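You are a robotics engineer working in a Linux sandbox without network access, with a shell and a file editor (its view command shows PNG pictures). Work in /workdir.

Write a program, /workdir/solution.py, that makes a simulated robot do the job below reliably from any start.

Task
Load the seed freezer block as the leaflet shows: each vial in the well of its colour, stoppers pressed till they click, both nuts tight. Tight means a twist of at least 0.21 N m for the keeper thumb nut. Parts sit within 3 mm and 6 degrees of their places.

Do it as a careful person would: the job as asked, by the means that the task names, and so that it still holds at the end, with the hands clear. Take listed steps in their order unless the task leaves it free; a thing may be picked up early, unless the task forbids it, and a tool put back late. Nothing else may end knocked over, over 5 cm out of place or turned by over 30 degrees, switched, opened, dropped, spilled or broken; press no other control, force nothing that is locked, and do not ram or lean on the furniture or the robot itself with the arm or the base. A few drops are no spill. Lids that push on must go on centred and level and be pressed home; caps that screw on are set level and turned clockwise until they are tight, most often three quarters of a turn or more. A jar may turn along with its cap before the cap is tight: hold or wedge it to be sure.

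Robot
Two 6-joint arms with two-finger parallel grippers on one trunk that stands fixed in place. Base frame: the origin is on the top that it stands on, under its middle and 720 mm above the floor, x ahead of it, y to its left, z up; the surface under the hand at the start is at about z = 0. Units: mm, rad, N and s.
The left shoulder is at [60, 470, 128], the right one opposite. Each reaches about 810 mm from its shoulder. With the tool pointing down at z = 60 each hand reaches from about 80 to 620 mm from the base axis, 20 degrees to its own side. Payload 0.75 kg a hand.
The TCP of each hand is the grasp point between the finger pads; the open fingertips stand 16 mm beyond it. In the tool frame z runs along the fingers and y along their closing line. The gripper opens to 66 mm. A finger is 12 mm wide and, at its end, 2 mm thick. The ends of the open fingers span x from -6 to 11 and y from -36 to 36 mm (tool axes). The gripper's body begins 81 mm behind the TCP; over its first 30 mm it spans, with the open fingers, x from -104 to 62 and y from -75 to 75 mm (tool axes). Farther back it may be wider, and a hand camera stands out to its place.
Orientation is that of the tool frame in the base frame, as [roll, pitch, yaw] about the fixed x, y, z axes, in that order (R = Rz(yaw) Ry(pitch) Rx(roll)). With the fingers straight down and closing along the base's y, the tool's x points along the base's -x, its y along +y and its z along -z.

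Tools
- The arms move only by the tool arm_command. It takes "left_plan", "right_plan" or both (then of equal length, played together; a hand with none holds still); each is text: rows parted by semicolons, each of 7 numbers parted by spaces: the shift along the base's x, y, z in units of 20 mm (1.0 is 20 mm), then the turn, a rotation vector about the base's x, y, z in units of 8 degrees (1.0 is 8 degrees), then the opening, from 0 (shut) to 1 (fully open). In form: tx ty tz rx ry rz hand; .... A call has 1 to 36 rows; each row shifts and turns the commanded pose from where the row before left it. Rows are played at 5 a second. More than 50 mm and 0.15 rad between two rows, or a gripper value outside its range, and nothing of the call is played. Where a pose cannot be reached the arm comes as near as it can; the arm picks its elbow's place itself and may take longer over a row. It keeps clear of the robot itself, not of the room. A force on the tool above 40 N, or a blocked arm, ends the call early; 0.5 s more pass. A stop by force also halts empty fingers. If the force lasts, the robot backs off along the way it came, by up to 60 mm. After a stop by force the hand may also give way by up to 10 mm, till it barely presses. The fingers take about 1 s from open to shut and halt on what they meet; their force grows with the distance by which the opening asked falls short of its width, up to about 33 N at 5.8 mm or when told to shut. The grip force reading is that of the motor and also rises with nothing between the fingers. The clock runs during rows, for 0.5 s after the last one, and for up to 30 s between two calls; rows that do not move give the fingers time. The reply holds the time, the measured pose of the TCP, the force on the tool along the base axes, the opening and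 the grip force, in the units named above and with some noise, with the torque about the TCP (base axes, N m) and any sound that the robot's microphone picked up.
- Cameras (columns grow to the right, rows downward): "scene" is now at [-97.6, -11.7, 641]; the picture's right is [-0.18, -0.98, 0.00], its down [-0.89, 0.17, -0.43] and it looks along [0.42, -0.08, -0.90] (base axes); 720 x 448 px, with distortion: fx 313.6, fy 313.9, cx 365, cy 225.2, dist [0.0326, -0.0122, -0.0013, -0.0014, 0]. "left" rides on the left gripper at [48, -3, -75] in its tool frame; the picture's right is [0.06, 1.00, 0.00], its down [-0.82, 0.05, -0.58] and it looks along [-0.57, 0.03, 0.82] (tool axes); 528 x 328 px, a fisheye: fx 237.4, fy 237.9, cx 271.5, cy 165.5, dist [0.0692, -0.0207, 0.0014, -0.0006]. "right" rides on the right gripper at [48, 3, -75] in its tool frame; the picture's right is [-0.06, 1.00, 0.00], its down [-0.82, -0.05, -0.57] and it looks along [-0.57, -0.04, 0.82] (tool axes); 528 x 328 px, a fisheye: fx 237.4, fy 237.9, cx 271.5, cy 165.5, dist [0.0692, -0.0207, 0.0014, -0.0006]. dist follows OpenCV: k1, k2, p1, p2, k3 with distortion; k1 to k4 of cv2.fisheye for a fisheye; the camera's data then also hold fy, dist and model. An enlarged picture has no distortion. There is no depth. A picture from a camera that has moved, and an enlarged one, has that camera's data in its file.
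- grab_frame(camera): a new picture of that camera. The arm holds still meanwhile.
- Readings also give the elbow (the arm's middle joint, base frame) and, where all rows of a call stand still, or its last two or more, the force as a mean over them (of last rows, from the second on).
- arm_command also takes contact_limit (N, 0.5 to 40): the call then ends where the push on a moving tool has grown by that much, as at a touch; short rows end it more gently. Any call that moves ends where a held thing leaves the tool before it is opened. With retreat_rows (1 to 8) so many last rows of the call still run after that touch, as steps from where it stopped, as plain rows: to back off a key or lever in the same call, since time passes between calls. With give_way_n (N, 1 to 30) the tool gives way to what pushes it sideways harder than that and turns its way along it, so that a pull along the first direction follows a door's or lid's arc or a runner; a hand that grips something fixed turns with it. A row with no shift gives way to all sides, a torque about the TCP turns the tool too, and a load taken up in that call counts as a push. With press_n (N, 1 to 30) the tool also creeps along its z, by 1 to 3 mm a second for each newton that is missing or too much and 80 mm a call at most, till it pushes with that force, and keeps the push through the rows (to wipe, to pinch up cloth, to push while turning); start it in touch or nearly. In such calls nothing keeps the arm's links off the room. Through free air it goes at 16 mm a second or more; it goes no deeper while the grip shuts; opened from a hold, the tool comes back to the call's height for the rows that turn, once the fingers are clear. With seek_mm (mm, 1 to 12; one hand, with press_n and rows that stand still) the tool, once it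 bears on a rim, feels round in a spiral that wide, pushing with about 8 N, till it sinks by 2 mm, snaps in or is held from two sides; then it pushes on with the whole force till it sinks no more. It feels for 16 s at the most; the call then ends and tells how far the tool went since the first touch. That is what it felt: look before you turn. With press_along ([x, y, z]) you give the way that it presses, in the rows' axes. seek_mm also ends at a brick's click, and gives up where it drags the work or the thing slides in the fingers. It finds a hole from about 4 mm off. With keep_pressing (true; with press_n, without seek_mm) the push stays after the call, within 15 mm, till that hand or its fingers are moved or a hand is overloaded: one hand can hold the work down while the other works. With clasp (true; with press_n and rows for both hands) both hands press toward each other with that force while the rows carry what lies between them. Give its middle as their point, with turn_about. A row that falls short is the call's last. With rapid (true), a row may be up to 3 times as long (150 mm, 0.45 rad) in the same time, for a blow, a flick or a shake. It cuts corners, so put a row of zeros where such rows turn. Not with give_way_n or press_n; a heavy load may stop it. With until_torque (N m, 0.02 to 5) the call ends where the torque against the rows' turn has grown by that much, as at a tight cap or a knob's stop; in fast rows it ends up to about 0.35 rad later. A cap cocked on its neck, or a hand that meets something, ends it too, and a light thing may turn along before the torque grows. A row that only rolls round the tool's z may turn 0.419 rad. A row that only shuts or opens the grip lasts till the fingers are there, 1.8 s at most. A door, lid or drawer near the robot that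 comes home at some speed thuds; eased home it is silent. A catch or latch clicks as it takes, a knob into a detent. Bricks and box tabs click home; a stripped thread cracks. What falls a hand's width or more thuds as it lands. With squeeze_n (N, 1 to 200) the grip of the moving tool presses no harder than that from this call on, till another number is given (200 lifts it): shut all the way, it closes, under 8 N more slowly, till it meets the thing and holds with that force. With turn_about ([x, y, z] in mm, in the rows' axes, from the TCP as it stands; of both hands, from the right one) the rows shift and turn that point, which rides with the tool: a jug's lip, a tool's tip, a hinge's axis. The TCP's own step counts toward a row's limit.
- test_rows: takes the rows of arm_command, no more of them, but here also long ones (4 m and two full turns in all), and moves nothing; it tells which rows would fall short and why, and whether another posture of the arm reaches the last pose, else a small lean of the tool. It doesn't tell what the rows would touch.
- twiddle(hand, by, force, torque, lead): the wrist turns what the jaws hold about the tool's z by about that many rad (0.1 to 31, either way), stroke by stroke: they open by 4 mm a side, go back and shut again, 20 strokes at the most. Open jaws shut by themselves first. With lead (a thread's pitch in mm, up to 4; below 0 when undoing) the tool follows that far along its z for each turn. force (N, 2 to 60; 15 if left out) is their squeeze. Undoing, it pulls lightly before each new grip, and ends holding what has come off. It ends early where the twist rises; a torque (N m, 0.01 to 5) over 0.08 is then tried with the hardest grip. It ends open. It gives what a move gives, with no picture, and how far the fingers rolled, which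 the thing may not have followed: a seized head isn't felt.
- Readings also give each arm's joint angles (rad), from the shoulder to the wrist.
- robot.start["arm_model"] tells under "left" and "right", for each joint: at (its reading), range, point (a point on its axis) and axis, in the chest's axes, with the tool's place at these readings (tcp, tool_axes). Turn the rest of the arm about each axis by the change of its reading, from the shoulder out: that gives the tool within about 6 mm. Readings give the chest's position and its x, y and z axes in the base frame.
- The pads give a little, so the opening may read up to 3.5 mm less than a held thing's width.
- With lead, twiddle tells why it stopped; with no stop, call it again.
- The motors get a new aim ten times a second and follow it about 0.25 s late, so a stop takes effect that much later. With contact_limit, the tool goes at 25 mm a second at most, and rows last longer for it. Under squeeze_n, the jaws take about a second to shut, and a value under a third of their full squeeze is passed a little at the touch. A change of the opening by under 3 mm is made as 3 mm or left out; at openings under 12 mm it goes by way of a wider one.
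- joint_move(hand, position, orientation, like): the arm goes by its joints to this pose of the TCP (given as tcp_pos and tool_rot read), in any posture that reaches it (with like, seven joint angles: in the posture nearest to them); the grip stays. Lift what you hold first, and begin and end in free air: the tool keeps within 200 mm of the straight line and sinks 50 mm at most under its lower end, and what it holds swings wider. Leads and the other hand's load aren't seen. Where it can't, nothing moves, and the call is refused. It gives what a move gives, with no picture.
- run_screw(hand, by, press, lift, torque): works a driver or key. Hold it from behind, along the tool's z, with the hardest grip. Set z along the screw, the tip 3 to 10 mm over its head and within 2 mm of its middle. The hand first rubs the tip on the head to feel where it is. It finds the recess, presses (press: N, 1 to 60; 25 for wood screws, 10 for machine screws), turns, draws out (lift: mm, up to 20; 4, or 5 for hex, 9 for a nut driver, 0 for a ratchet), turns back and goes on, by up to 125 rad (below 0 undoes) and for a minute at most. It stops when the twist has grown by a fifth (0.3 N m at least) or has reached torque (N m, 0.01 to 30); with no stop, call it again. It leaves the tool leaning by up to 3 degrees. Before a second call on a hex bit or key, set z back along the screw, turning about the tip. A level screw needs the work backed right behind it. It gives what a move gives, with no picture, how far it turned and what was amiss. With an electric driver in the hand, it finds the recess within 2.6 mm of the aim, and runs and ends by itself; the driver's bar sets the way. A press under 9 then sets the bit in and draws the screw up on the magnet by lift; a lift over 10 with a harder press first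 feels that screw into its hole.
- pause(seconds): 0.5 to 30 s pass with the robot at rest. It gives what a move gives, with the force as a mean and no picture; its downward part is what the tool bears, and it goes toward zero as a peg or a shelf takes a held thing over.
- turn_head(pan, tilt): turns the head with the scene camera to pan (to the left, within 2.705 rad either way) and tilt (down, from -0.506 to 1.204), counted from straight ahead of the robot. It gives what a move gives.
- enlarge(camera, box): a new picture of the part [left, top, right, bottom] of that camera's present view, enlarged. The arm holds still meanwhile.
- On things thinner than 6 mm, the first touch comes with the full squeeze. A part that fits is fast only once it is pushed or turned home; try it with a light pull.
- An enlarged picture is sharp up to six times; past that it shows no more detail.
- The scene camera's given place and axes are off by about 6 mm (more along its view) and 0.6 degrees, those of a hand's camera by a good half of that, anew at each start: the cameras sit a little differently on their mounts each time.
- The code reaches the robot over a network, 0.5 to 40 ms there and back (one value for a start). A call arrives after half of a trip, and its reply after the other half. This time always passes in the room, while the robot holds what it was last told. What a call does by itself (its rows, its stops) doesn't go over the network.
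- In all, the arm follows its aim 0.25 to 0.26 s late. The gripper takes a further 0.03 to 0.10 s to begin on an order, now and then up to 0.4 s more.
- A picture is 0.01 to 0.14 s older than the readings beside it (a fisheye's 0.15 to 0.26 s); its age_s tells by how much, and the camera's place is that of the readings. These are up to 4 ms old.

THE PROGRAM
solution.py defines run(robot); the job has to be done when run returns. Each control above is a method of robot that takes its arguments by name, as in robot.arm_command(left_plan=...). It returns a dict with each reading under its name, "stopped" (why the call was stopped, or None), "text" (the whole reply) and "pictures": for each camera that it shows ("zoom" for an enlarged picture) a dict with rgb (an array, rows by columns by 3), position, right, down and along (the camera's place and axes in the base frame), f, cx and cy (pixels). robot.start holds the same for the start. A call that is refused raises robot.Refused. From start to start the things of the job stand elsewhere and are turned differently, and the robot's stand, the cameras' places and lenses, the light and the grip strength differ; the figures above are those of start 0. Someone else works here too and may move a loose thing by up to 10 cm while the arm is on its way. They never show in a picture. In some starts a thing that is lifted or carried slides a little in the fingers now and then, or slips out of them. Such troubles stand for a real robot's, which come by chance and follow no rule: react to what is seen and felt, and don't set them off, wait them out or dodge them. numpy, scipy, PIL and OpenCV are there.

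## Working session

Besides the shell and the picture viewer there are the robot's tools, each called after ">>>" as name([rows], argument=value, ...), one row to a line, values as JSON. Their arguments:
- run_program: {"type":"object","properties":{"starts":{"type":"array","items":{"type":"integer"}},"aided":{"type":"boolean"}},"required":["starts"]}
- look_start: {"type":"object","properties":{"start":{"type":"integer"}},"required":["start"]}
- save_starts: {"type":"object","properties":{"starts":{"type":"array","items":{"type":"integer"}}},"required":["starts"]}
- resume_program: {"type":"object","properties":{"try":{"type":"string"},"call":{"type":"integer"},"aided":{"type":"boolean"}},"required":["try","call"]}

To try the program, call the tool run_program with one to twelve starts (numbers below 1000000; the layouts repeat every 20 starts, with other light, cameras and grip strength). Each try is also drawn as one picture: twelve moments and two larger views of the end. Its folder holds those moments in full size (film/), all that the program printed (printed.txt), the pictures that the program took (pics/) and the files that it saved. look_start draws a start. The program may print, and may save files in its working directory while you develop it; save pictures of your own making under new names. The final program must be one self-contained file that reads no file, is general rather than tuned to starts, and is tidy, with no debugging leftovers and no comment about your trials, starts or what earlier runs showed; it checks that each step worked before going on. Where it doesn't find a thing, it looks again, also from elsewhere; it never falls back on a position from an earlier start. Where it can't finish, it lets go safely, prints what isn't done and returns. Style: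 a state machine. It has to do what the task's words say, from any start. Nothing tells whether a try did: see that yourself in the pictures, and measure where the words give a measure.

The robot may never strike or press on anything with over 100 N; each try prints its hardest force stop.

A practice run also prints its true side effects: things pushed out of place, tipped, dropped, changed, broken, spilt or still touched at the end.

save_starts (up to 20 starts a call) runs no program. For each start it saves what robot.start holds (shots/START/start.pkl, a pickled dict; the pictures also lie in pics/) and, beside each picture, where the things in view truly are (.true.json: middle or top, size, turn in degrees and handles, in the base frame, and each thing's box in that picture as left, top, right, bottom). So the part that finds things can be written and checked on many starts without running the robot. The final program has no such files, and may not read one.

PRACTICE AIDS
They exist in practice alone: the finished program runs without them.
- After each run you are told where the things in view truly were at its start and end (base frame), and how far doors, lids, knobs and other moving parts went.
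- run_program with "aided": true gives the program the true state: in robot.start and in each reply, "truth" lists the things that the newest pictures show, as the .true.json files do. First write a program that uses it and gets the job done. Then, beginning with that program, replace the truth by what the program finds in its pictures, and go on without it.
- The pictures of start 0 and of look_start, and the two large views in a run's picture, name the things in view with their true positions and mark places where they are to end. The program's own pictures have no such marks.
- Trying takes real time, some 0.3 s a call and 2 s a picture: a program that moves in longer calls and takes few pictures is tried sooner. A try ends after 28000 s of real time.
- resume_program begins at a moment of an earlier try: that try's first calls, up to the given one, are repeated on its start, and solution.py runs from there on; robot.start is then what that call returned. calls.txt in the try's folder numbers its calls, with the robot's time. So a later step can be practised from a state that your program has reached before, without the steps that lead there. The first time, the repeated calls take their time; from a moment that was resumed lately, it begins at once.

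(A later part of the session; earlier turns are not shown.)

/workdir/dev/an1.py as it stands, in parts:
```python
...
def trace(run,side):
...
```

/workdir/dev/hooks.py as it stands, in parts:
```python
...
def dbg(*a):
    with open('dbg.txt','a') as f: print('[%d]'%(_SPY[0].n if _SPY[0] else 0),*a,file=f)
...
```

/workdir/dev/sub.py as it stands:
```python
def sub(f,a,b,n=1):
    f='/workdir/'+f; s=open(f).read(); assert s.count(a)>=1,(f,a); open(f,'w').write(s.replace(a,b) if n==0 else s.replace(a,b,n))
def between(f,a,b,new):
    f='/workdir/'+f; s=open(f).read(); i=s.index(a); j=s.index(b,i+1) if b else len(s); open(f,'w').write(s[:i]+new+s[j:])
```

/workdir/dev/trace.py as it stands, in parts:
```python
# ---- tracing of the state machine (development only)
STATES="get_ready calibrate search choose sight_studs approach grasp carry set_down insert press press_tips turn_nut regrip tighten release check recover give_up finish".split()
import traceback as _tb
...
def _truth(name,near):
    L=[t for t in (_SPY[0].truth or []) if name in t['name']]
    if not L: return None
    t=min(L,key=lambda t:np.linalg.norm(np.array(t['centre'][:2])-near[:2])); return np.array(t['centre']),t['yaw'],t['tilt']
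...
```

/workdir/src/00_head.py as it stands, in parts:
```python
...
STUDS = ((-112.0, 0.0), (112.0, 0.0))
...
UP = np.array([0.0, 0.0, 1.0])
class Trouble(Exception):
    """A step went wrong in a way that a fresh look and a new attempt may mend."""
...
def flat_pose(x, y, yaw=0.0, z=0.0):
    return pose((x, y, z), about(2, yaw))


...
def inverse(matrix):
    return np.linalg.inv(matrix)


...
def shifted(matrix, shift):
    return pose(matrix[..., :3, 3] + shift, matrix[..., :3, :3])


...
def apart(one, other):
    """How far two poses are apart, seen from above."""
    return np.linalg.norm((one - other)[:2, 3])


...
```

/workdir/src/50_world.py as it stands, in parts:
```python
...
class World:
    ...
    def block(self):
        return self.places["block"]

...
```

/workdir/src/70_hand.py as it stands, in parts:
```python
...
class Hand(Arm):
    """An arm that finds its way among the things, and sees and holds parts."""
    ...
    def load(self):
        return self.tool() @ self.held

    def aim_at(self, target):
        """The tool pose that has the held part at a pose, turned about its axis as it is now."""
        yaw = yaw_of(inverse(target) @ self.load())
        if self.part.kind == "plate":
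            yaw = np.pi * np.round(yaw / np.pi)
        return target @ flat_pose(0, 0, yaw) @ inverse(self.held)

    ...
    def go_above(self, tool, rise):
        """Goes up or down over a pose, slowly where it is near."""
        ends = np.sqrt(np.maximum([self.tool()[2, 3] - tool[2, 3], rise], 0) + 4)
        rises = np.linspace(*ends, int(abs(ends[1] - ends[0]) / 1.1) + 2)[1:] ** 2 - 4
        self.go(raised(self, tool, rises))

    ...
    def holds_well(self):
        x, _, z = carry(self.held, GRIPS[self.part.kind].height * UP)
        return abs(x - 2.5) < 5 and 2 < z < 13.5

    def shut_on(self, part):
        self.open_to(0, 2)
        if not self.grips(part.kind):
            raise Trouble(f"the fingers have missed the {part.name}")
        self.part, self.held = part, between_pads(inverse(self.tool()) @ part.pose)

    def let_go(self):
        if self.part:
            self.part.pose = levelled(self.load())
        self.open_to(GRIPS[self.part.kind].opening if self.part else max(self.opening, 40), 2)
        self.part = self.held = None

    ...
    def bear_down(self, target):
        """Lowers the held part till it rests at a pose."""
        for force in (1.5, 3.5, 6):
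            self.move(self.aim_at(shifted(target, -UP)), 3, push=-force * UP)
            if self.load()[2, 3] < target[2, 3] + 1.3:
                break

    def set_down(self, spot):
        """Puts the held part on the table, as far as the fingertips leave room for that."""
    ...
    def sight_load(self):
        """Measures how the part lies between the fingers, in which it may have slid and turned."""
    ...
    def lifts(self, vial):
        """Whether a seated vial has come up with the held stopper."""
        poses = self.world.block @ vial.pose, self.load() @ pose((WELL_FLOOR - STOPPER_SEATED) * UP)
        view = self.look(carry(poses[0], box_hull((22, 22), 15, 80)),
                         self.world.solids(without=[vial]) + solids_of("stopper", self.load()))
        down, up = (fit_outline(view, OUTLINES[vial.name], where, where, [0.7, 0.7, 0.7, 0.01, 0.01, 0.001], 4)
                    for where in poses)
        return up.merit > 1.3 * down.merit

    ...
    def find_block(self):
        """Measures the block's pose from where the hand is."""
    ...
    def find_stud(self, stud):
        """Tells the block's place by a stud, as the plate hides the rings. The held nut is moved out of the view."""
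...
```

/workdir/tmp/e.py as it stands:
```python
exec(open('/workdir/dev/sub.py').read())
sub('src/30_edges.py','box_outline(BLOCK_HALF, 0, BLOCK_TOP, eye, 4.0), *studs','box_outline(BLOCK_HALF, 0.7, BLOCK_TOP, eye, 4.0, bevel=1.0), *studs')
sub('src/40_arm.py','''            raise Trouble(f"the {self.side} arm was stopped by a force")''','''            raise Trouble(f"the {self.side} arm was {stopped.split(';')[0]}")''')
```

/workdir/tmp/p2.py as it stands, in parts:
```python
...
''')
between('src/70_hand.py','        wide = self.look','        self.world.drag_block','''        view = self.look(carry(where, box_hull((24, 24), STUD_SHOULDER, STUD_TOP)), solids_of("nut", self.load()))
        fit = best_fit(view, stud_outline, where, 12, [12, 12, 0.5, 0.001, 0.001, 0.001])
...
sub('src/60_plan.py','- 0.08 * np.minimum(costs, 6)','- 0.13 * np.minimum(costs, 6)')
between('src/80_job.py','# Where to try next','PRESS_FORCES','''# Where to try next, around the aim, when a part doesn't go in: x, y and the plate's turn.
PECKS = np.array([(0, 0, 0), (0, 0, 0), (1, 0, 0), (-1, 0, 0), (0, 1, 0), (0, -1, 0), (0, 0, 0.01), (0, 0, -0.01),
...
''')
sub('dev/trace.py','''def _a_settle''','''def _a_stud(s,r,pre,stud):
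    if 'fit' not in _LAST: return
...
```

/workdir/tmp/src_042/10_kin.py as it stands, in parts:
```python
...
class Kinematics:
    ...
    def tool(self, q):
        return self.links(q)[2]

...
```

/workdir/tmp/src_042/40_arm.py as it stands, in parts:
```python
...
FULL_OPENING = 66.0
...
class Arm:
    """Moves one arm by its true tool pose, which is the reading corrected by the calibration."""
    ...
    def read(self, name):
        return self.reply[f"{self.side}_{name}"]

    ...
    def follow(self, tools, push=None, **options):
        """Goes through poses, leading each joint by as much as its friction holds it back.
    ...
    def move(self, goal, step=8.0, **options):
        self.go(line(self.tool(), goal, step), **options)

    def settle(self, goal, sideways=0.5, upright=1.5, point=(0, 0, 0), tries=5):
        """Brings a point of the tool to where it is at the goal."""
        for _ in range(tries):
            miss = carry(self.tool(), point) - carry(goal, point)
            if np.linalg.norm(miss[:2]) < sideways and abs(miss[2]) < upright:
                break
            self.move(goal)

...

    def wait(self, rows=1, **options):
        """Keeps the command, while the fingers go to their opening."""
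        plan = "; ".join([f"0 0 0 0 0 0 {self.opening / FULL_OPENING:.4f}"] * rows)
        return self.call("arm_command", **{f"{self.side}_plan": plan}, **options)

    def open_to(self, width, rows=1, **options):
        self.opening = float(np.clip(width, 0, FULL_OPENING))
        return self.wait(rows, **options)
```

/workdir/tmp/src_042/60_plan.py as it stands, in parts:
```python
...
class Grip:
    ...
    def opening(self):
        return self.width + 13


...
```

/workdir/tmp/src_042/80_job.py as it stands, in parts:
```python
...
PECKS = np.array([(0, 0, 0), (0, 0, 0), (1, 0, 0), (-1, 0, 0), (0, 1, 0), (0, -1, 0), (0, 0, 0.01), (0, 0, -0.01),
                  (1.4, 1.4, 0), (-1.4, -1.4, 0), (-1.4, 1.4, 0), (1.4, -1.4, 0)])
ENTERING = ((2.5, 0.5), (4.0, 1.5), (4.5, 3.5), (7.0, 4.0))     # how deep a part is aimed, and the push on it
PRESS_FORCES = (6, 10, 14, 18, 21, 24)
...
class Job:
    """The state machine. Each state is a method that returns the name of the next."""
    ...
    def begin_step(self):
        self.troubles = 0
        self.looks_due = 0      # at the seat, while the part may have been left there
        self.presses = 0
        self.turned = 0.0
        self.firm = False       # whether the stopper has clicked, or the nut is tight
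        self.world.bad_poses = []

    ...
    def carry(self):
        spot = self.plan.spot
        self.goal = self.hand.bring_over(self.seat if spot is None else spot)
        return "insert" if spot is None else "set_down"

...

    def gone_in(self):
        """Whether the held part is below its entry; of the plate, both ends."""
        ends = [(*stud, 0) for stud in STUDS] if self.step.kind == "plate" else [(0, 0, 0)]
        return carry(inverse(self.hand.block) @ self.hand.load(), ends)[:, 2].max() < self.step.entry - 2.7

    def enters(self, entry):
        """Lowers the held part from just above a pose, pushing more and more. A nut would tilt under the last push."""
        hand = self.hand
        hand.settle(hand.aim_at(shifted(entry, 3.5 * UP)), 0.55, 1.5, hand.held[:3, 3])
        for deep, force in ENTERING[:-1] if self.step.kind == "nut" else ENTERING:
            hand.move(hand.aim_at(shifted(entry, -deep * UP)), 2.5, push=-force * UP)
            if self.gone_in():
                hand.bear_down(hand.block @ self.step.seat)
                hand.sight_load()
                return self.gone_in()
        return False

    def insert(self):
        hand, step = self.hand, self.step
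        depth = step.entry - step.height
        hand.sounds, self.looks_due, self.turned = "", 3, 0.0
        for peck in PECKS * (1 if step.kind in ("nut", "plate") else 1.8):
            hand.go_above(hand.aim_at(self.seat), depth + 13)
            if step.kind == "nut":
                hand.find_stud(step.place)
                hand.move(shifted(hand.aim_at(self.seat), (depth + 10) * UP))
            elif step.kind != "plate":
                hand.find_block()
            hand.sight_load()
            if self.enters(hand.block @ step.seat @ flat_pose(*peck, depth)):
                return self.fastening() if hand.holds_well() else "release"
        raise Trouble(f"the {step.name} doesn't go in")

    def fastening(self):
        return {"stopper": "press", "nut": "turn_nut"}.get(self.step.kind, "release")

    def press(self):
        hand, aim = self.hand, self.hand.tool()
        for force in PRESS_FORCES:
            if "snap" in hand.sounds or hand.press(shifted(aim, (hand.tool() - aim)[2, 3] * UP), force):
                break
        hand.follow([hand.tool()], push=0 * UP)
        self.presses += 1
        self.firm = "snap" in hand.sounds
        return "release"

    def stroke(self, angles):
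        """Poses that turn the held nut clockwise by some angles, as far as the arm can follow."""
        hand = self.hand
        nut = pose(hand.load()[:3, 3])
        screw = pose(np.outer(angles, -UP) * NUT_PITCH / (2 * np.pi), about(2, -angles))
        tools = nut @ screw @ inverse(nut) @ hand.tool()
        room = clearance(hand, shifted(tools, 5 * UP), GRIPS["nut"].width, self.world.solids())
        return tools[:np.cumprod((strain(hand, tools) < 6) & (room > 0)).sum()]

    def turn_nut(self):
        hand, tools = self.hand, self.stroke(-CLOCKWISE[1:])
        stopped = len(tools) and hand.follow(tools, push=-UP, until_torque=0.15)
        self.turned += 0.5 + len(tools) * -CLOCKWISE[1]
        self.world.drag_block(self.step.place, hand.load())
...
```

```bash
cd /workdir && python3 - <<'E'
exec(open('dev/sub.py').read())
sub('src/70_hand.py','return up.merit > 1.3 * down.merit','return up.merit > down.merit')
between('src/80_job.py','    def gone_in(self):','    def fastening(self):','''    def gone_in(self):
        """Whether the held part is below its entry; of the plate, both ends."""
        ends = [(*stud, 0) for stud in STUDS] if self.step.kind == "plate" else [(0, 0, 0)]
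        return carry(inverse(self.hand.block) @ self.hand.load(), ends)[:, 2].max() < self.step.entry - 2.7

    def enters(self, peck=(0, 0, 0)):
        """Lowers the held part from just above its entry, pushing more and more; less so a nut, which would tilt."""
        hand, step = self.hand, self.step
        entry = hand.block @ step.seat @ flat_pose(*peck, step.entry - step.height)
        hand.settle(hand.aim_at(shifted(entry, 3.5 * UP)), 0.55, 1.5, hand.held[:3, 3])
        for deep, force in ENTERING[:-1] if step.kind == "nut" else ENTERING:
            hand.move(hand.aim_at(shifted(entry, -deep * UP)), 2.5, push=-force * UP)
            if self.gone_in():
                hand.bear_down(hand.block @ step.seat)
                hand.sight_load()
                return self.gone_in()
        return False

    def insert(self):
        hand, step = self.hand, self.step
        depth = step.entry - step.height
        hand.sounds, self.looks_due, self.turned = "", 3, 0.0
        for peck in PECKS * (1 if step.kind in ("nut", "plate") else 1.8):
            hand.go_above(hand.aim_at(self.seat), depth + 13)
            if step.kind == "nut":
                hand.find_stud(step.place)
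                hand.move(shifted(hand.aim_at(self.seat), (depth + 10) * UP))
            elif step.kind != "plate":
                hand.find_block()
            hand.sight_load()
            if self.enters(peck):
                return self.fastening() if hand.holds_well() else "release"
        raise Trouble(f"the {step.name} doesn't go in")

''')
between('src/80_job.py','    def press(self):','    def stroke(self','''    def press(self):
        """Presses the stopper harder and harder till it clicks; each new attempt goes further."""
        hand, aim = self.hand, self.hand.tool()
        for force in PRESS_FORCES[:4 + self.presses]:
            if "snap" in hand.sounds or hand.press(shifted(aim, (hand.tool() - aim)[2, 3] * UP), force):
                break
        hand.follow([hand.tool()], push=0 * UP)
        self.presses += 1
        self.firm = "snap" in hand.sounds
        return "release" if self.firm else "tug"

    def tug(self):
        """A click may go unheard, but a stopper that is home lifts its vial."""
        hand = self.hand
        vial = next(part for part in self.world.seated if apart(part.pose, self.step.seat) < 1)
        hand.settle(shifted(hand.tool(), 12 * UP), 1.5, 2)
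        hand.sight_load()
        self.firm = hand.lifts(vial)
        if not self.enters():
            raise Trouble("the stopper doesn't go back down")
        return "release"

''')
sub('src/80_job.py','# whether the stopper has clicked, or the nut is tight','# whether the stopper is home, or the nut is tight')
sub('dev/trace.py','press press_tips','press tug')
E
grep -B14 -A6 "STOPPED arm_command stopped in row 1 (left hand): the force" runs/042_start106/dbg.txt | cut -c1-200; grep -A14 "grasp the yellow vial t" runs/042_start102/dbg.txt | cut -c1-200 | head -32
```

```text
[658]   plan left 3.2 tilt 0.00 [319.89 348.28   7.43] SPOT [198. -12.]
[658] == approach the second nut t=944 cpu 51 real 1096
[660]   scan 1 -> 1  
[660] == grasp the second nut t=948 cpu 51 real 1099
[662]   find nut off [-0.44 -0.4  -1.05 -0.  ] at [320.31 348.47  -1.  ] 0.84 115  
[665]   settled [-0.11  0.14 -0.8 ] q [-0.43  0.22  2.11  0.    0.84  0.68]
[666]   find nut off [ 0.14 -0.61 -0.05  0.  ] at [320.45 347.86  -1.05] 0.97 133  
[669]   load nut chg [ 0.04  0.07  0.25 -0.01  0.36] grip pt [ 2.35  0.07 10.01] lean 0.7 z 124.7 0.96 131 w 26.6
[669] == carry the second nut t=958 cpu 51 real 1107
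[671]   load nut chg [-0.11 -0.08  0.14 -0.26  0.12] grip pt [2.44 0.04 9.87] lean 0.4 z 126.3 0.98 134 w 26.6
[671] == set_down the second nut t=962 cpu 52 real 1112
[673]   push -1.5 4 miss [-0.83  0.53  2.55] load [197.32 -11.45   0.06] F [-2.6, 5.4, 11.8] tq -0.00 q6 0.59 
[674]   push -3.5 1 miss [-0.63 -0.17  2.66] load [197.51 -12.19   0.16] F [-5.1, 18.4, 12.7] tq 0.00 q6 0.60 
[675]   push -6.0 1 miss [-0.52 -0.36  2.55] load [197.57 -12.37   0.05] F [-4.9, 19.3, 16.5] tq 0.00 q6 0.60 
[676] STOPPED arm_command stopped in row 1 (left hand): the force on the tool passed its limit at 40 N (the readings are from after the stop); the commanded pose is now the measured one
[677] == choose the second nut t=972 cpu 52 real 1119
[678]   plan right 0.2 tilt 0.00 [197.57 -12.37   7.5 ] 
[678] == approach the second nut t=978 cpu 52 real 1122
[680]   scan 1 -> 1  
[680] == grasp the second nut t=985 cpu 52 real 1126
[682]   find nut off [ 0.25 -0.48 -1.    0.  ] at [199.35 -12.44  -1.01] 0.93 126  
[258] == grasp the yellow vial t=323 cpu 23 real 325
[260]   find yellow vial off [ 1.12  0.95 -2.11  0.  ] at [583.14 107.47  -2.14] 0.54 45  
[266]   settled [2.44 0.38 4.59] q [-0.49  0.98  0.84 -0.4   0.89 -2.4 ]
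[267]   find yellow vial off [-0.21 -0.34  0.99 -0.  ] at [582.92 107.13  -1.15] 0.76 64  
[270]   load vial chg [-3.05 -0.52 -0.79 -0.07  2.35] grip pt [-0.79 -0.46 10.61] lean 2.6 z 123.7 0.73 61 w 22.4
[270] == carry the yellow vial t=335 cpu 24 real 337
[272]   load vial chg [-1.51  0.6  -0.48  0.18  1.71] grip pt [-0.9  -0.   11.11] lean 2.0 z 128.0 0.70 60 w 22.4
[272] == insert the yellow vial t=338 cpu 24 real 341
[274]   block left 4 [-0.17 -0.28 -0.63  0.11  0.01  0.01] 0.97 314
[275]   load vial chg [ 3.32 -0.67  0.4  -0.25 -3.46] grip pt [-1.25 -0.47 10.6 ] lean 3.0 z 47.7 0.76 64 w 22.4
[280]   settled [-1.5  -0.01 -1.91] q [-0.72  0.27  1.87 -0.37  0.52 -2.58]
[281]   push -0.5 2 miss [-0.01  0.23 -0.61] load [359.25 150.98  26.21] F [1.9, 0.9, 6.8] tq 0.03 q6 -2.59 
[282]   push -1.5 6 miss [ 0.28 -0.04 -0.75] load [359.39 150.85   7.55] F [2.0, -1.0, 11.0] tq -0.07 q6 -2.56 
[283]   load vial chg [ 3.91  0.45 -0.55  0.19 -3.36] grip pt [-2.62 -0.18 10.54] lean 3.6 z 7.0 0.75 63 w 22.4
[283] == release the yellow vial t=349 cpu 24 real 355
```

```bash
cd /workdir && python3 - <<'E'
exec(open('dev/sub.py').read())
sub('src/40_arm.py','''    def wait(self, rows=1''','''    def ease(self):
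        """Stops pushing."""
        self.follow([self.tool()], push=0 * UP)

    def wait(self, rows=1''')
sub('src/80_job.py','''        hand.follow([hand.tool()], push=0 * UP)
        self.presses += 1''','''        hand.ease()
        self.presses += 1''')
sub('src/70_hand.py','''            if self.load()[2, 3] < target[2, 3] + 1.3:
                break
''','''            if self.load()[2, 3] < target[2, 3] + 1.3:
                break
        self.ease()
''')
E
cat dev/trace.py > dev/e45.py; cat >> dev/e45.py <<'E'
# deaf robot; the first press of every other stopper is left out
_call=Arm.call
def call(s,control,**k):
    r=_call(s,control,**k); 
    if s.sounds: dbg('  (heard)',s.sounds)
    s.sounds=''; return r
Arm.call=call
_press=Job.press
def press(s):
    if len(s.steps)%2 and s.presses==0: s.presses=1; return 'tug'
    return _press(s)
Job.press=press
_lifts=Hand.lifts
def lifts(s,vial):
    r=_lifts(s,vial); t=_truth('vial',(s.world.block@vial.pose)[:3,3]); dbg('TUG',r,t[0][2],'load z %.1f'%s.load()[2,3]); return r
Hand.lifts=lifts
_STOP=lambda s,name: s.steps[0].kind=='plate'
E
./build.sh dev/e45.py; grep -n "def wait" -A3 src/40_arm.py; grep -n "\.wait(" src/*.py
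```

```text
177:    def wait(self, rows=1, **options):
178-        """Keeps the command, while the fingers go to their opening."""
179-        plan = "; ".join([f"0 0 0 0 0 0 {self.opening / FULL_OPENING:.4f}"] * rows)
180-        return self.call("arm_command", **{f"{self.side}_plan": plan}, **options)
src/40_arm.py:184:        return self.wait(rows, **options)
```

>>> run_program(starts=[22,24,31,36], aided=true)

```text
start 22: the program ran to its end; ended at 703 s after 624 calls; force stops 3, the hardest at 41 N; side effects: none; picture: runs/045_start22/film.png
truly, at the start (base frame, mm): seed freezer block middle [379.0, 124.0, 50.0], turned 174.0 degrees; seed vial middle [202.0, 287.0, 31.0], turned 97.0 degrees; seed vial middle [379.0, 1.0, 31.0], turned -102.0 degrees; seed vial middle [583.0, 108.0, 31.0], turned -102.0 degrees; seed vial middle [517.0, 451.0, 31.0], turned -82.0 degrees; seed vial middle [469.0, 243.0, 31.0], turned -81.0 degrees; seed vial middle [629.0, 314.0, 31.0], turned -49.0 degrees; seed vial middle [557.0, 293.0, 31.0], turned -78.0 degrees; silica gel cartridge middle [556.0, 397.0, 36.0], turned 8.0 degrees; keeper plate middle [485.0, -216.0, 12.0], turned 74.0 degrees; stopper middle [462.0, -29.0, 10.0], turned -164.0 degrees; stopper middle [225.0, 13.0, 10.0], turned -127.0 degrees; stopper middle [143.0, 66.0, 10.0], turned -156.0 degrees; stopper middle [368.0, -138.0, 10.0], turned 166.0 degrees; stopper middle [235.0, -102.0, 10.0], turned 72.0 degrees; stopper middle [309.0, -155.0, 10.0], turned 146.0 degrees
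truly, at the end (base frame, mm): seed freezer block middle [379.0, 124.0, 50.0], turned 174.0 degrees; seed vial middle [450.0, 140.0, 41.0], turned 74.0 degrees; seed vial middle [404.0, 146.0, 41.0], turned -94.0 degrees; seed vial middle [359.0, 150.0, 41.0], turned -104.0 degrees; seed vial middle [313.0, 156.0, 41.0], turned 53.0 degrees; seed vial middle [445.0, 92.0, 41.0], turned -74.0 degrees; seed vial middle [399.0, 98.0, 41.0], turned -86.0 degrees; seed vial middle [354.0, 102.0, 41.0], turned -114.0 degrees; silica gel cartridge middle [308.0, 108.0, 46.0], turned -36.0 degrees; keeper plate middle [485.0, -216.0, 12.0], turned 74.0 degrees; stopper middle [399.0, 98.0, 74.0], turned -156.0 degrees; stopper middle [445.0, 92.0, 74.0], turned -82.0 degrees; stopper middle [354.0, 102.0, 74.0], turned -125.0 degrees; stopper middle [313.0, 156.0, 74.0], turned 40.0 degrees; stopper middle [450.0, 140.0, 74.0], turned 102.0 degrees; stopper middle [404.0, 146.0, 74.0], turned -175.0 degrees

start 24: the program ran to its end; ended at 817 s after 684 calls; force stops 4, the hardest at 40 N; side effects: none; picture: runs/045_start24/film.png
truly, at the start (base frame, mm): seed freezer block middle [375.0, 76.0, 50.0], turned 172.0 degrees; seed vial middle [276.0, 424.0, 31.0], turned 120.0 degrees; seed vial middle [157.0, 88.0, 31.0], turned -83.0 degrees; seed vial middle [167.0, 245.0, 31.0], turned -173.0 degrees; seed vial middle [559.0, 122.0, 31.0], turned 15.0 degrees; seed vial middle [568.0, 223.0, 31.0], turned -105.0 degrees; seed vial middle [209.0, 82.0, 31.0], turned 33.0 degrees; seed vial middle [489.0, 253.0, 31.0], turned 0.0 degrees; silica gel cartridge middle [573.0, 282.0, 36.0], turned -164.0 degrees; keeper plate middle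 [559.0, -351.0, 12.0], turned 163.0 degrees; stopper middle [311.0, -285.0, 10.0], turned -115.0 degrees; stopper middle [230.0, -134.0, 10.0], turned -29.0 degrees; stopper middle [223.0, -77.0, 10.0], turned 143.0 degrees; stopper middle [329.0, -192.0, 10.0], turned 109.0 degrees; stopper middle [551.0, -86.0, 10.0], turned 38.0 degrees; stopper middle [455.0, -95.0, 10.0], turned 35.0 degrees
truly, at the end (base frame, mm): seed freezer block middle [375.0, 76.0, 50.0], turned 172.0 degrees; seed vial middle [447.0, 90.0, 41.0], turned 48.0 degrees; seed vial middle [401.0, 96.0, 41.0], turned -45.0 degrees; seed vial middle [356.0, 103.0, 41.0], turned -159.0 degrees; seed vial middle [310.0, 110.0, 41.0], turned -42.0 degrees; seed vial middle [440.0, 43.0, 41.0], turned -131.0 degrees; seed vial middle [395.0, 49.0, 41.0], turned 48.0 degrees; seed vial middle [349.0, 55.0, 41.0], turned -31.0 degrees; silica gel cartridge middle [303.0, 62.0, 46.0], turned 53.0 degrees; keeper plate middle [559.0, -351.0, 12.0], turned 163.0 degrees; stopper middle [310.0, 110.0, 74.0], turned 117.0 degrees; stopper middle [401.0, 96.0, 74.0], turned 14.0 degrees; stopper middle [395.0, 49.0, 74.0], turned 164.0 degrees; stopper middle [447.0, 90.0, 74.0], turned -81.0 degrees; stopper middle [356.0, 103.0, 74.0], turned 58.0 degrees; stopper middle [440.0, 43.0, 74.0], turned 42.0 degrees
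While fitting the red vial's stopper: the stopper doesn't go back down

start 31: the program ran to its end; ended at 747 s after 620 calls; force stops 3, the hardest at 40 N; side effects: none; picture: runs/045_start31/film.png
truly, at the start (base frame, mm): seed freezer block middle [390.0, -29.0, 50.0], turned -92.0 degrees; seed vial middle [422.0, 156.0, 37.0], turned 53.0 degrees; seed vial middle [398.0, 379.0, 31.0], turned 131.0 degrees; seed vial middle [255.0, 32.0, 31.0], turned 70.0 degrees; seed vial middle [170.0, 305.0, 31.0], turned -37.0 degrees; seed vial middle [504.0, 34.0, 31.0], turned 161.0 degrees; seed vial middle [398.0, 325.0, 31.0], turned -28.0 degrees; seed vial middle [288.0, 156.0, 31.0], turned 100.0 degrees; silica gel cartridge middle [494.0, 83.0, 36.0], turned -127.0 degrees; keeper plate middle [603.0, -437.0, 12.0], turned 161.0 degrees; stopper middle [352.0, -440.0, 10.0], turned -23.0 degrees; stopper middle [260.0, -402.0, 10.0], turned -115.0 degrees; stopper middle [255.0, -346.0, 10.0], turned -52.0 degrees; stopper middle [516.0, -198.0, 10.0], turned -41.0 degrees; stopper middle [521.0, -135.0, 10.0], turned 45.0 degrees; stopper middle [232.0, -163.0, 10.0], turned -128.0 degrees
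truly, at the end (base frame, mm): seed freezer block middle [390.0, -29.0, 50.0], turned -92.0 degrees; seed vial middle [369.0, 41.0, 41.0], turned -31.0 degrees; seed vial middle [366.0, -5.0, 41.0], turned 116.0 degrees; seed vial middle [365.0, -51.0, 41.0], turned 48.0 degrees; seed vial middle [363.0, -97.0, 41.0], turned -57.0 degrees; seed vial middle [416.0, 40.0, 41.0], turned 141.0 degrees; seed vial middle [415.0, -7.0, 41.0], turned 121.0 degrees; seed vial middle [413.0, -52.0, 41.0], turned 77.0 degrees; silica gel cartridge middle [412.0, -99.0, 47.0], turned -122.0 degrees; keeper plate middle [603.0, -437.0, 12.0], turned 161.0 degrees; stopper middle [365.0, -51.0, 74.0], turned 27.0 degrees; stopper middle [366.0, -5.0, 74.0], turned -80.0 degrees; stopper middle [369.0, 41.0, 74.0], turned -23.0 degrees; stopper middle [415.0, -7.0, 74.0], turned -11.0 degrees; stopper middle [416.0, 40.0, 74.0], turned 48.0 degrees; stopper middle [413.0, -52.0, 74.0], turned -141.0 degrees

start 36: the program ran to its end; ended at 801 s after 659 calls; force stops 2, the hardest at 40 N; side effects: none; picture: runs/045_start36/film.png
truly, at the start (base frame, mm): seed freezer block middle [164.0, 9.0, 50.0], turned -91.0 degrees; seed vial middle [342.0, -103.0, 31.0], turned 54.0 degrees; seed vial middle [469.0, 279.0, 31.0], turned -75.0 degrees; seed vial middle [445.0, 343.0, 31.0], turned -32.0 degrees; seed vial middle [437.0, 171.0, 31.0], turned 89.0 degrees; seed vial middle [391.0, 167.0, 31.0], turned 142.0 degrees; seed vial middle [460.0, 122.0, 31.0], turned 129.0 degrees; seed vial middle [393.0, 261.0, 31.0], turned -16.0 degrees; silica gel cartridge middle [437.0, 410.0, 36.0], turned -65.0 degrees; keeper plate middle [455.0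, -320.0, 12.0], turned -90.0 degrees; stopper middle [190.0, -359.0, 10.0], turned 163.0 degrees; stopper middle [296.0, -228.0, 10.0], turned 168.0 degrees; stopper middle [303.0, -273.0, 10.0], turned -180.0 degrees; stopper middle [353.0, -234.0, 10.0], turned 104.0 degrees; stopper middle [243.0, -363.0, 10.0], turned -74.0 degrees; stopper middle [297.0, -402.0, 10.0], turned -93.0 degrees
truly, at the end (base frame, mm): seed freezer block middle [164.0, 9.0, 50.0], turned -91.0 degrees; seed vial middle [141.0, 77.0, 41.0], turned 45.0 degrees; seed vial middle [141.0, 32.0, 41.0], turned -47.0 degrees; seed vial middle [140.0, -13.0, 41.0], turned -79.0 degrees; seed vial middle [140.0, -60.0, 41.0], turned 51.0 degrees; seed vial middle [189.0, 77.0, 41.0], turned 109.0 degrees; seed vial middle [189.0, 31.0, 41.0], turned 98.0 degrees; seed vial middle [188.0, -14.0, 41.0], turned -61.0 degrees; silica gel cartridge middle [187.0, -61.0, 46.0], turned -134.0 degrees; keeper plate middle [455.0, -320.0, 12.0], turned -90.0 degrees; stopper middle [140.0, -13.0, 74.0], turned -160.0 degrees; stopper middle [189.0, 31.0, 74.0], turned -163.0 degrees; stopper middle [188.0, -14.0, 74.0], turned -145.0 degrees; stopper middle [189.0, 77.0, 74.0], turned 141.0 degrees; stopper middle [141.0, 77.0, 74.0], turned -21.0 degrees; stopper middle [141.0, 32.0, 74.0], turned -29.0 degrees
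```

```bash
cd /workdir; for s in 22 24 31 36; do echo "-- $s"; grep "TUG\|heard\|TROUBLE\|== check" runs/045_start$s/dbg.txt | sed -E "s/^\[[0-9]+\] +//; s/ t=.*//; s/== check the (\w+) vial's stopper/|\1/; s/load z //; s/\(heard\) //; s/TUG //" | grep -v "== check" | tr '\n' ' '; echo; done; grep -B16 -A14 "go back down" runs/045_start24/dbg.txt | cut -c1-170
```

```text
-- 22
snap True 53.0 76.5 |purple False 41.0 77.6 |orange snap True 54.0 78.2 |orange snap True 52.0 75.7 |pink False 41.0 79.1 |red snap True 55.0 78.1 |red snap True 54.0 78.0 |blue snap True 53.0 77.2 |yellow snap True 53.0 76.6 |green 
-- 24
snap True 54.0 78.2 |purple False 41.0 76.2 |orange snap True 53.0 76.7 |orange snap True 53.0 76.3 |pink False 41.0 78.0 TROUBLE the stopper doesn't go back down snap True 54.0 77.0 |red snap True 51.0 74.6 |blue False 41.0 79.4 snap |yellow True 55.0 78.3 |yellow snap True 52.0 76.0 |green 
-- 31
snap True 52.0 75.3 |purple snap True 53.0 77.4 |orange snap True 53.0 75.8 |pink snap True 52.0 75.8 |red snap True 54.0 77.2 |blue False 41.0 76.6 snap |yellow True 55.0 77.9 |yellow snap True 54.0 77.1 |green 
-- 36
snap True 53.0 76.0 |purple False 41.0 79.6 |orange snap True 54.0 77.5 |orange snap True 53.0 77.1 |pink False 41.0 79.6 |red snap True 53.0 76.1 |red snap True 52.0 74.8 |blue False 41.0 78.5 snap |yellow True 52.0 76.1 |yellow snap True 53.0 76.9 |green 
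[448]   push -0.5 2 miss [-0.53  0.3   0.63] load [450.51  90.83  70.56] F [5.0, 9.5, 2.7] tq 0.00 q6 0.13 
[449]   push -1.5 1 miss [-0.95 -0.17  1.14] load [450.    90.29  69.56] F [-5.8, -7.3, -0.4] tq -0.05 q6 0.12 
[450]   push -1.5 2 miss [-1.06 -0.08  3.44] load [449.84  90.35  67.36] F [-8.0, -9.1, 2.9] tq 0.05 q6 0.13 
[451]   push -3.5 2 miss [-0.18  0.77  2.64] load [450.86  91.37  66.57] F [4.6, 6.8, 9.2] tq -0.03 q6 0.12 
[452]   push -6.0 1 miss [-0.19  0.69  2.27] load [450.75  91.31  66.2 ] F [2.0, 4.0, 11.6] tq 0.01 q6 0.11 
[453]   push 0.0 1 miss [ 0.1 -0.2 -0. ] load [450.89  91.08  66.2 ] F [6.0, 11.1, 6.6] tq -0.13 q6 0.11 
[454]   load stopper chg [ 1.3   0.11 -0.36  0.03 -0.25] grip pt [ 3.54 -0.16  7.38] lean 0.9 z 65.9 0.95 125 w 24.1
[454] == tug the red vial's stopper t=569 cpu 42 real 690
[455]   settled [ 0.49 -0.65 -0.11] q [ 0.99  0.96  0.81 -0.11  0.61  0.11]
[456]   load stopper chg [-1.16  0.    0.32  0.    0.42] grip pt [ 4.1  -0.16  6.43] lean 0.7 z 78.0 0.94 149 w 24.1
[457] TUG False 41.0 load z 78.0
[462]   settled [ 0.92  0.7  -1.07] q [ 0.99  0.97  0.8  -0.11  0.62  0.11]
[463]   push -0.5 3 miss [1.01 1.94 2.74] load [451.93  92.6   72.67] F [3.7, 6.2, 7.7] tq -0.06 q6 0.11 
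[464]   push -1.5 2 miss [1.33 2.23 4.04] load [452.32  92.9   72.47] F [1.9, 1.5, 8.2] tq -0.08 q6 0.11 
[465]   push -3.5 3 miss [1.23 2.23 4.44] load [452.22  92.9   72.37] F [5.7, 9.1, 13.7] tq -0.04 q6 0.11 
[466]   push -4.0 3 miss [1.6  3.09 6.64] load [452.71  93.93  72.09] F [11.8, 16.7, 17.2] tq -0.07 q6 0.10 
[466] TROUBLE the stopper doesn't go back down
[466] == recover the red vial's stopper t=581 cpu 42 real 703
[480]   scan 6 -> 6  
[480] == carry the red vial's stopper t=591 cpu 45 real 721
[482]   load stopper chg [-0.16 -0.03  0.08  0.   -0.09] grip pt [ 4.18 -0.19  6.25] lean 0.3 z 126.6 0.91 144 w 24.1
[482] == insert the red vial's stopper t=599 cpu 45 real 729
[484]   block right 4 [-0.06  0.07 -0.2   0.03  0.19 -0.18] 0.94 173
[485]   load stopper chg [-0.1  -0.02  0.03  0.04  0.01] grip pt [ 4.23 -0.22  6.16] lean 0.3 z 87.6 0.92 146 w 24.1
[490]   settled [-0.85 -0.59 -1.39] q [ 0.9   1.01  0.71  0.38  0.76 -0.62]
[491]   push -0.5 2 miss [-0.62  1.75  2.94] load [450.11  92.34  72.47] F [5.1, 7.4, 1.4] tq -0.10 q6 -0.64 
[492]   push -1.5 2 miss [-0.61  1.84  4.13] load [449.95  92.5   72.16] F [16.1, 19.3, 11.1] tq -0.11 q6 -0.62 
[493]   push -3.5 3 miss [-1.25  3.11  4.48] load [449.42  93.86  72.01] F [7.7, 9.8, 11.6] tq -0.15 q6 -0.61 
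[494]   push -4.0 4 miss [-0.17 -0.7   0.71] load [450.56  89.73  65.73] F [1.6, 2.3, 9.2] tq -0.06 q6 -0.61 
[495]   (heard) snap
[495]   push -1.5 1 miss [-0.44 -0.98  1.48] load [450.26  89.25  64.99] F [-17.9, -24.3, 1.3] tq -0.09 q6 -0.59 
```

```bash
cd /workdir && python3 - <<'E'
exec(open('dev/sub.py').read())
between('src/40_arm.py','    def wait(self, rows=1','','''    def open_to(self, width):
        """Keeps the command, while the fingers go to an opening."""
        self.opening = float(np.clip(width, 0, FULL_OPENING))
        row = f"0 0 0 0 0 0 {self.opening / FULL_OPENING:.4f}"
        self.call("arm_command", **{f"{self.side}_plan": f"{row}; {row}"})
''')
sub('src/70_hand.py','self.open_to(0, 2)','self.open_to(0)')
sub('src/70_hand.py','max(self.opening, 40), 2)','max(self.opening, 40))')
E
grep -n "open_to" src/*.py; ./build.sh dev/trace.py && rm -rf tmp/src_046 && cp -r src tmp/src_046
```

```text
src/40_arm.py:177:    def open_to(self, width):
src/70_hand.py:75:        self.open_to(0)
src/70_hand.py:83:        self.open_to(GRIPS[self.part.kind].opening if self.part else max(self.opening, 40))
```

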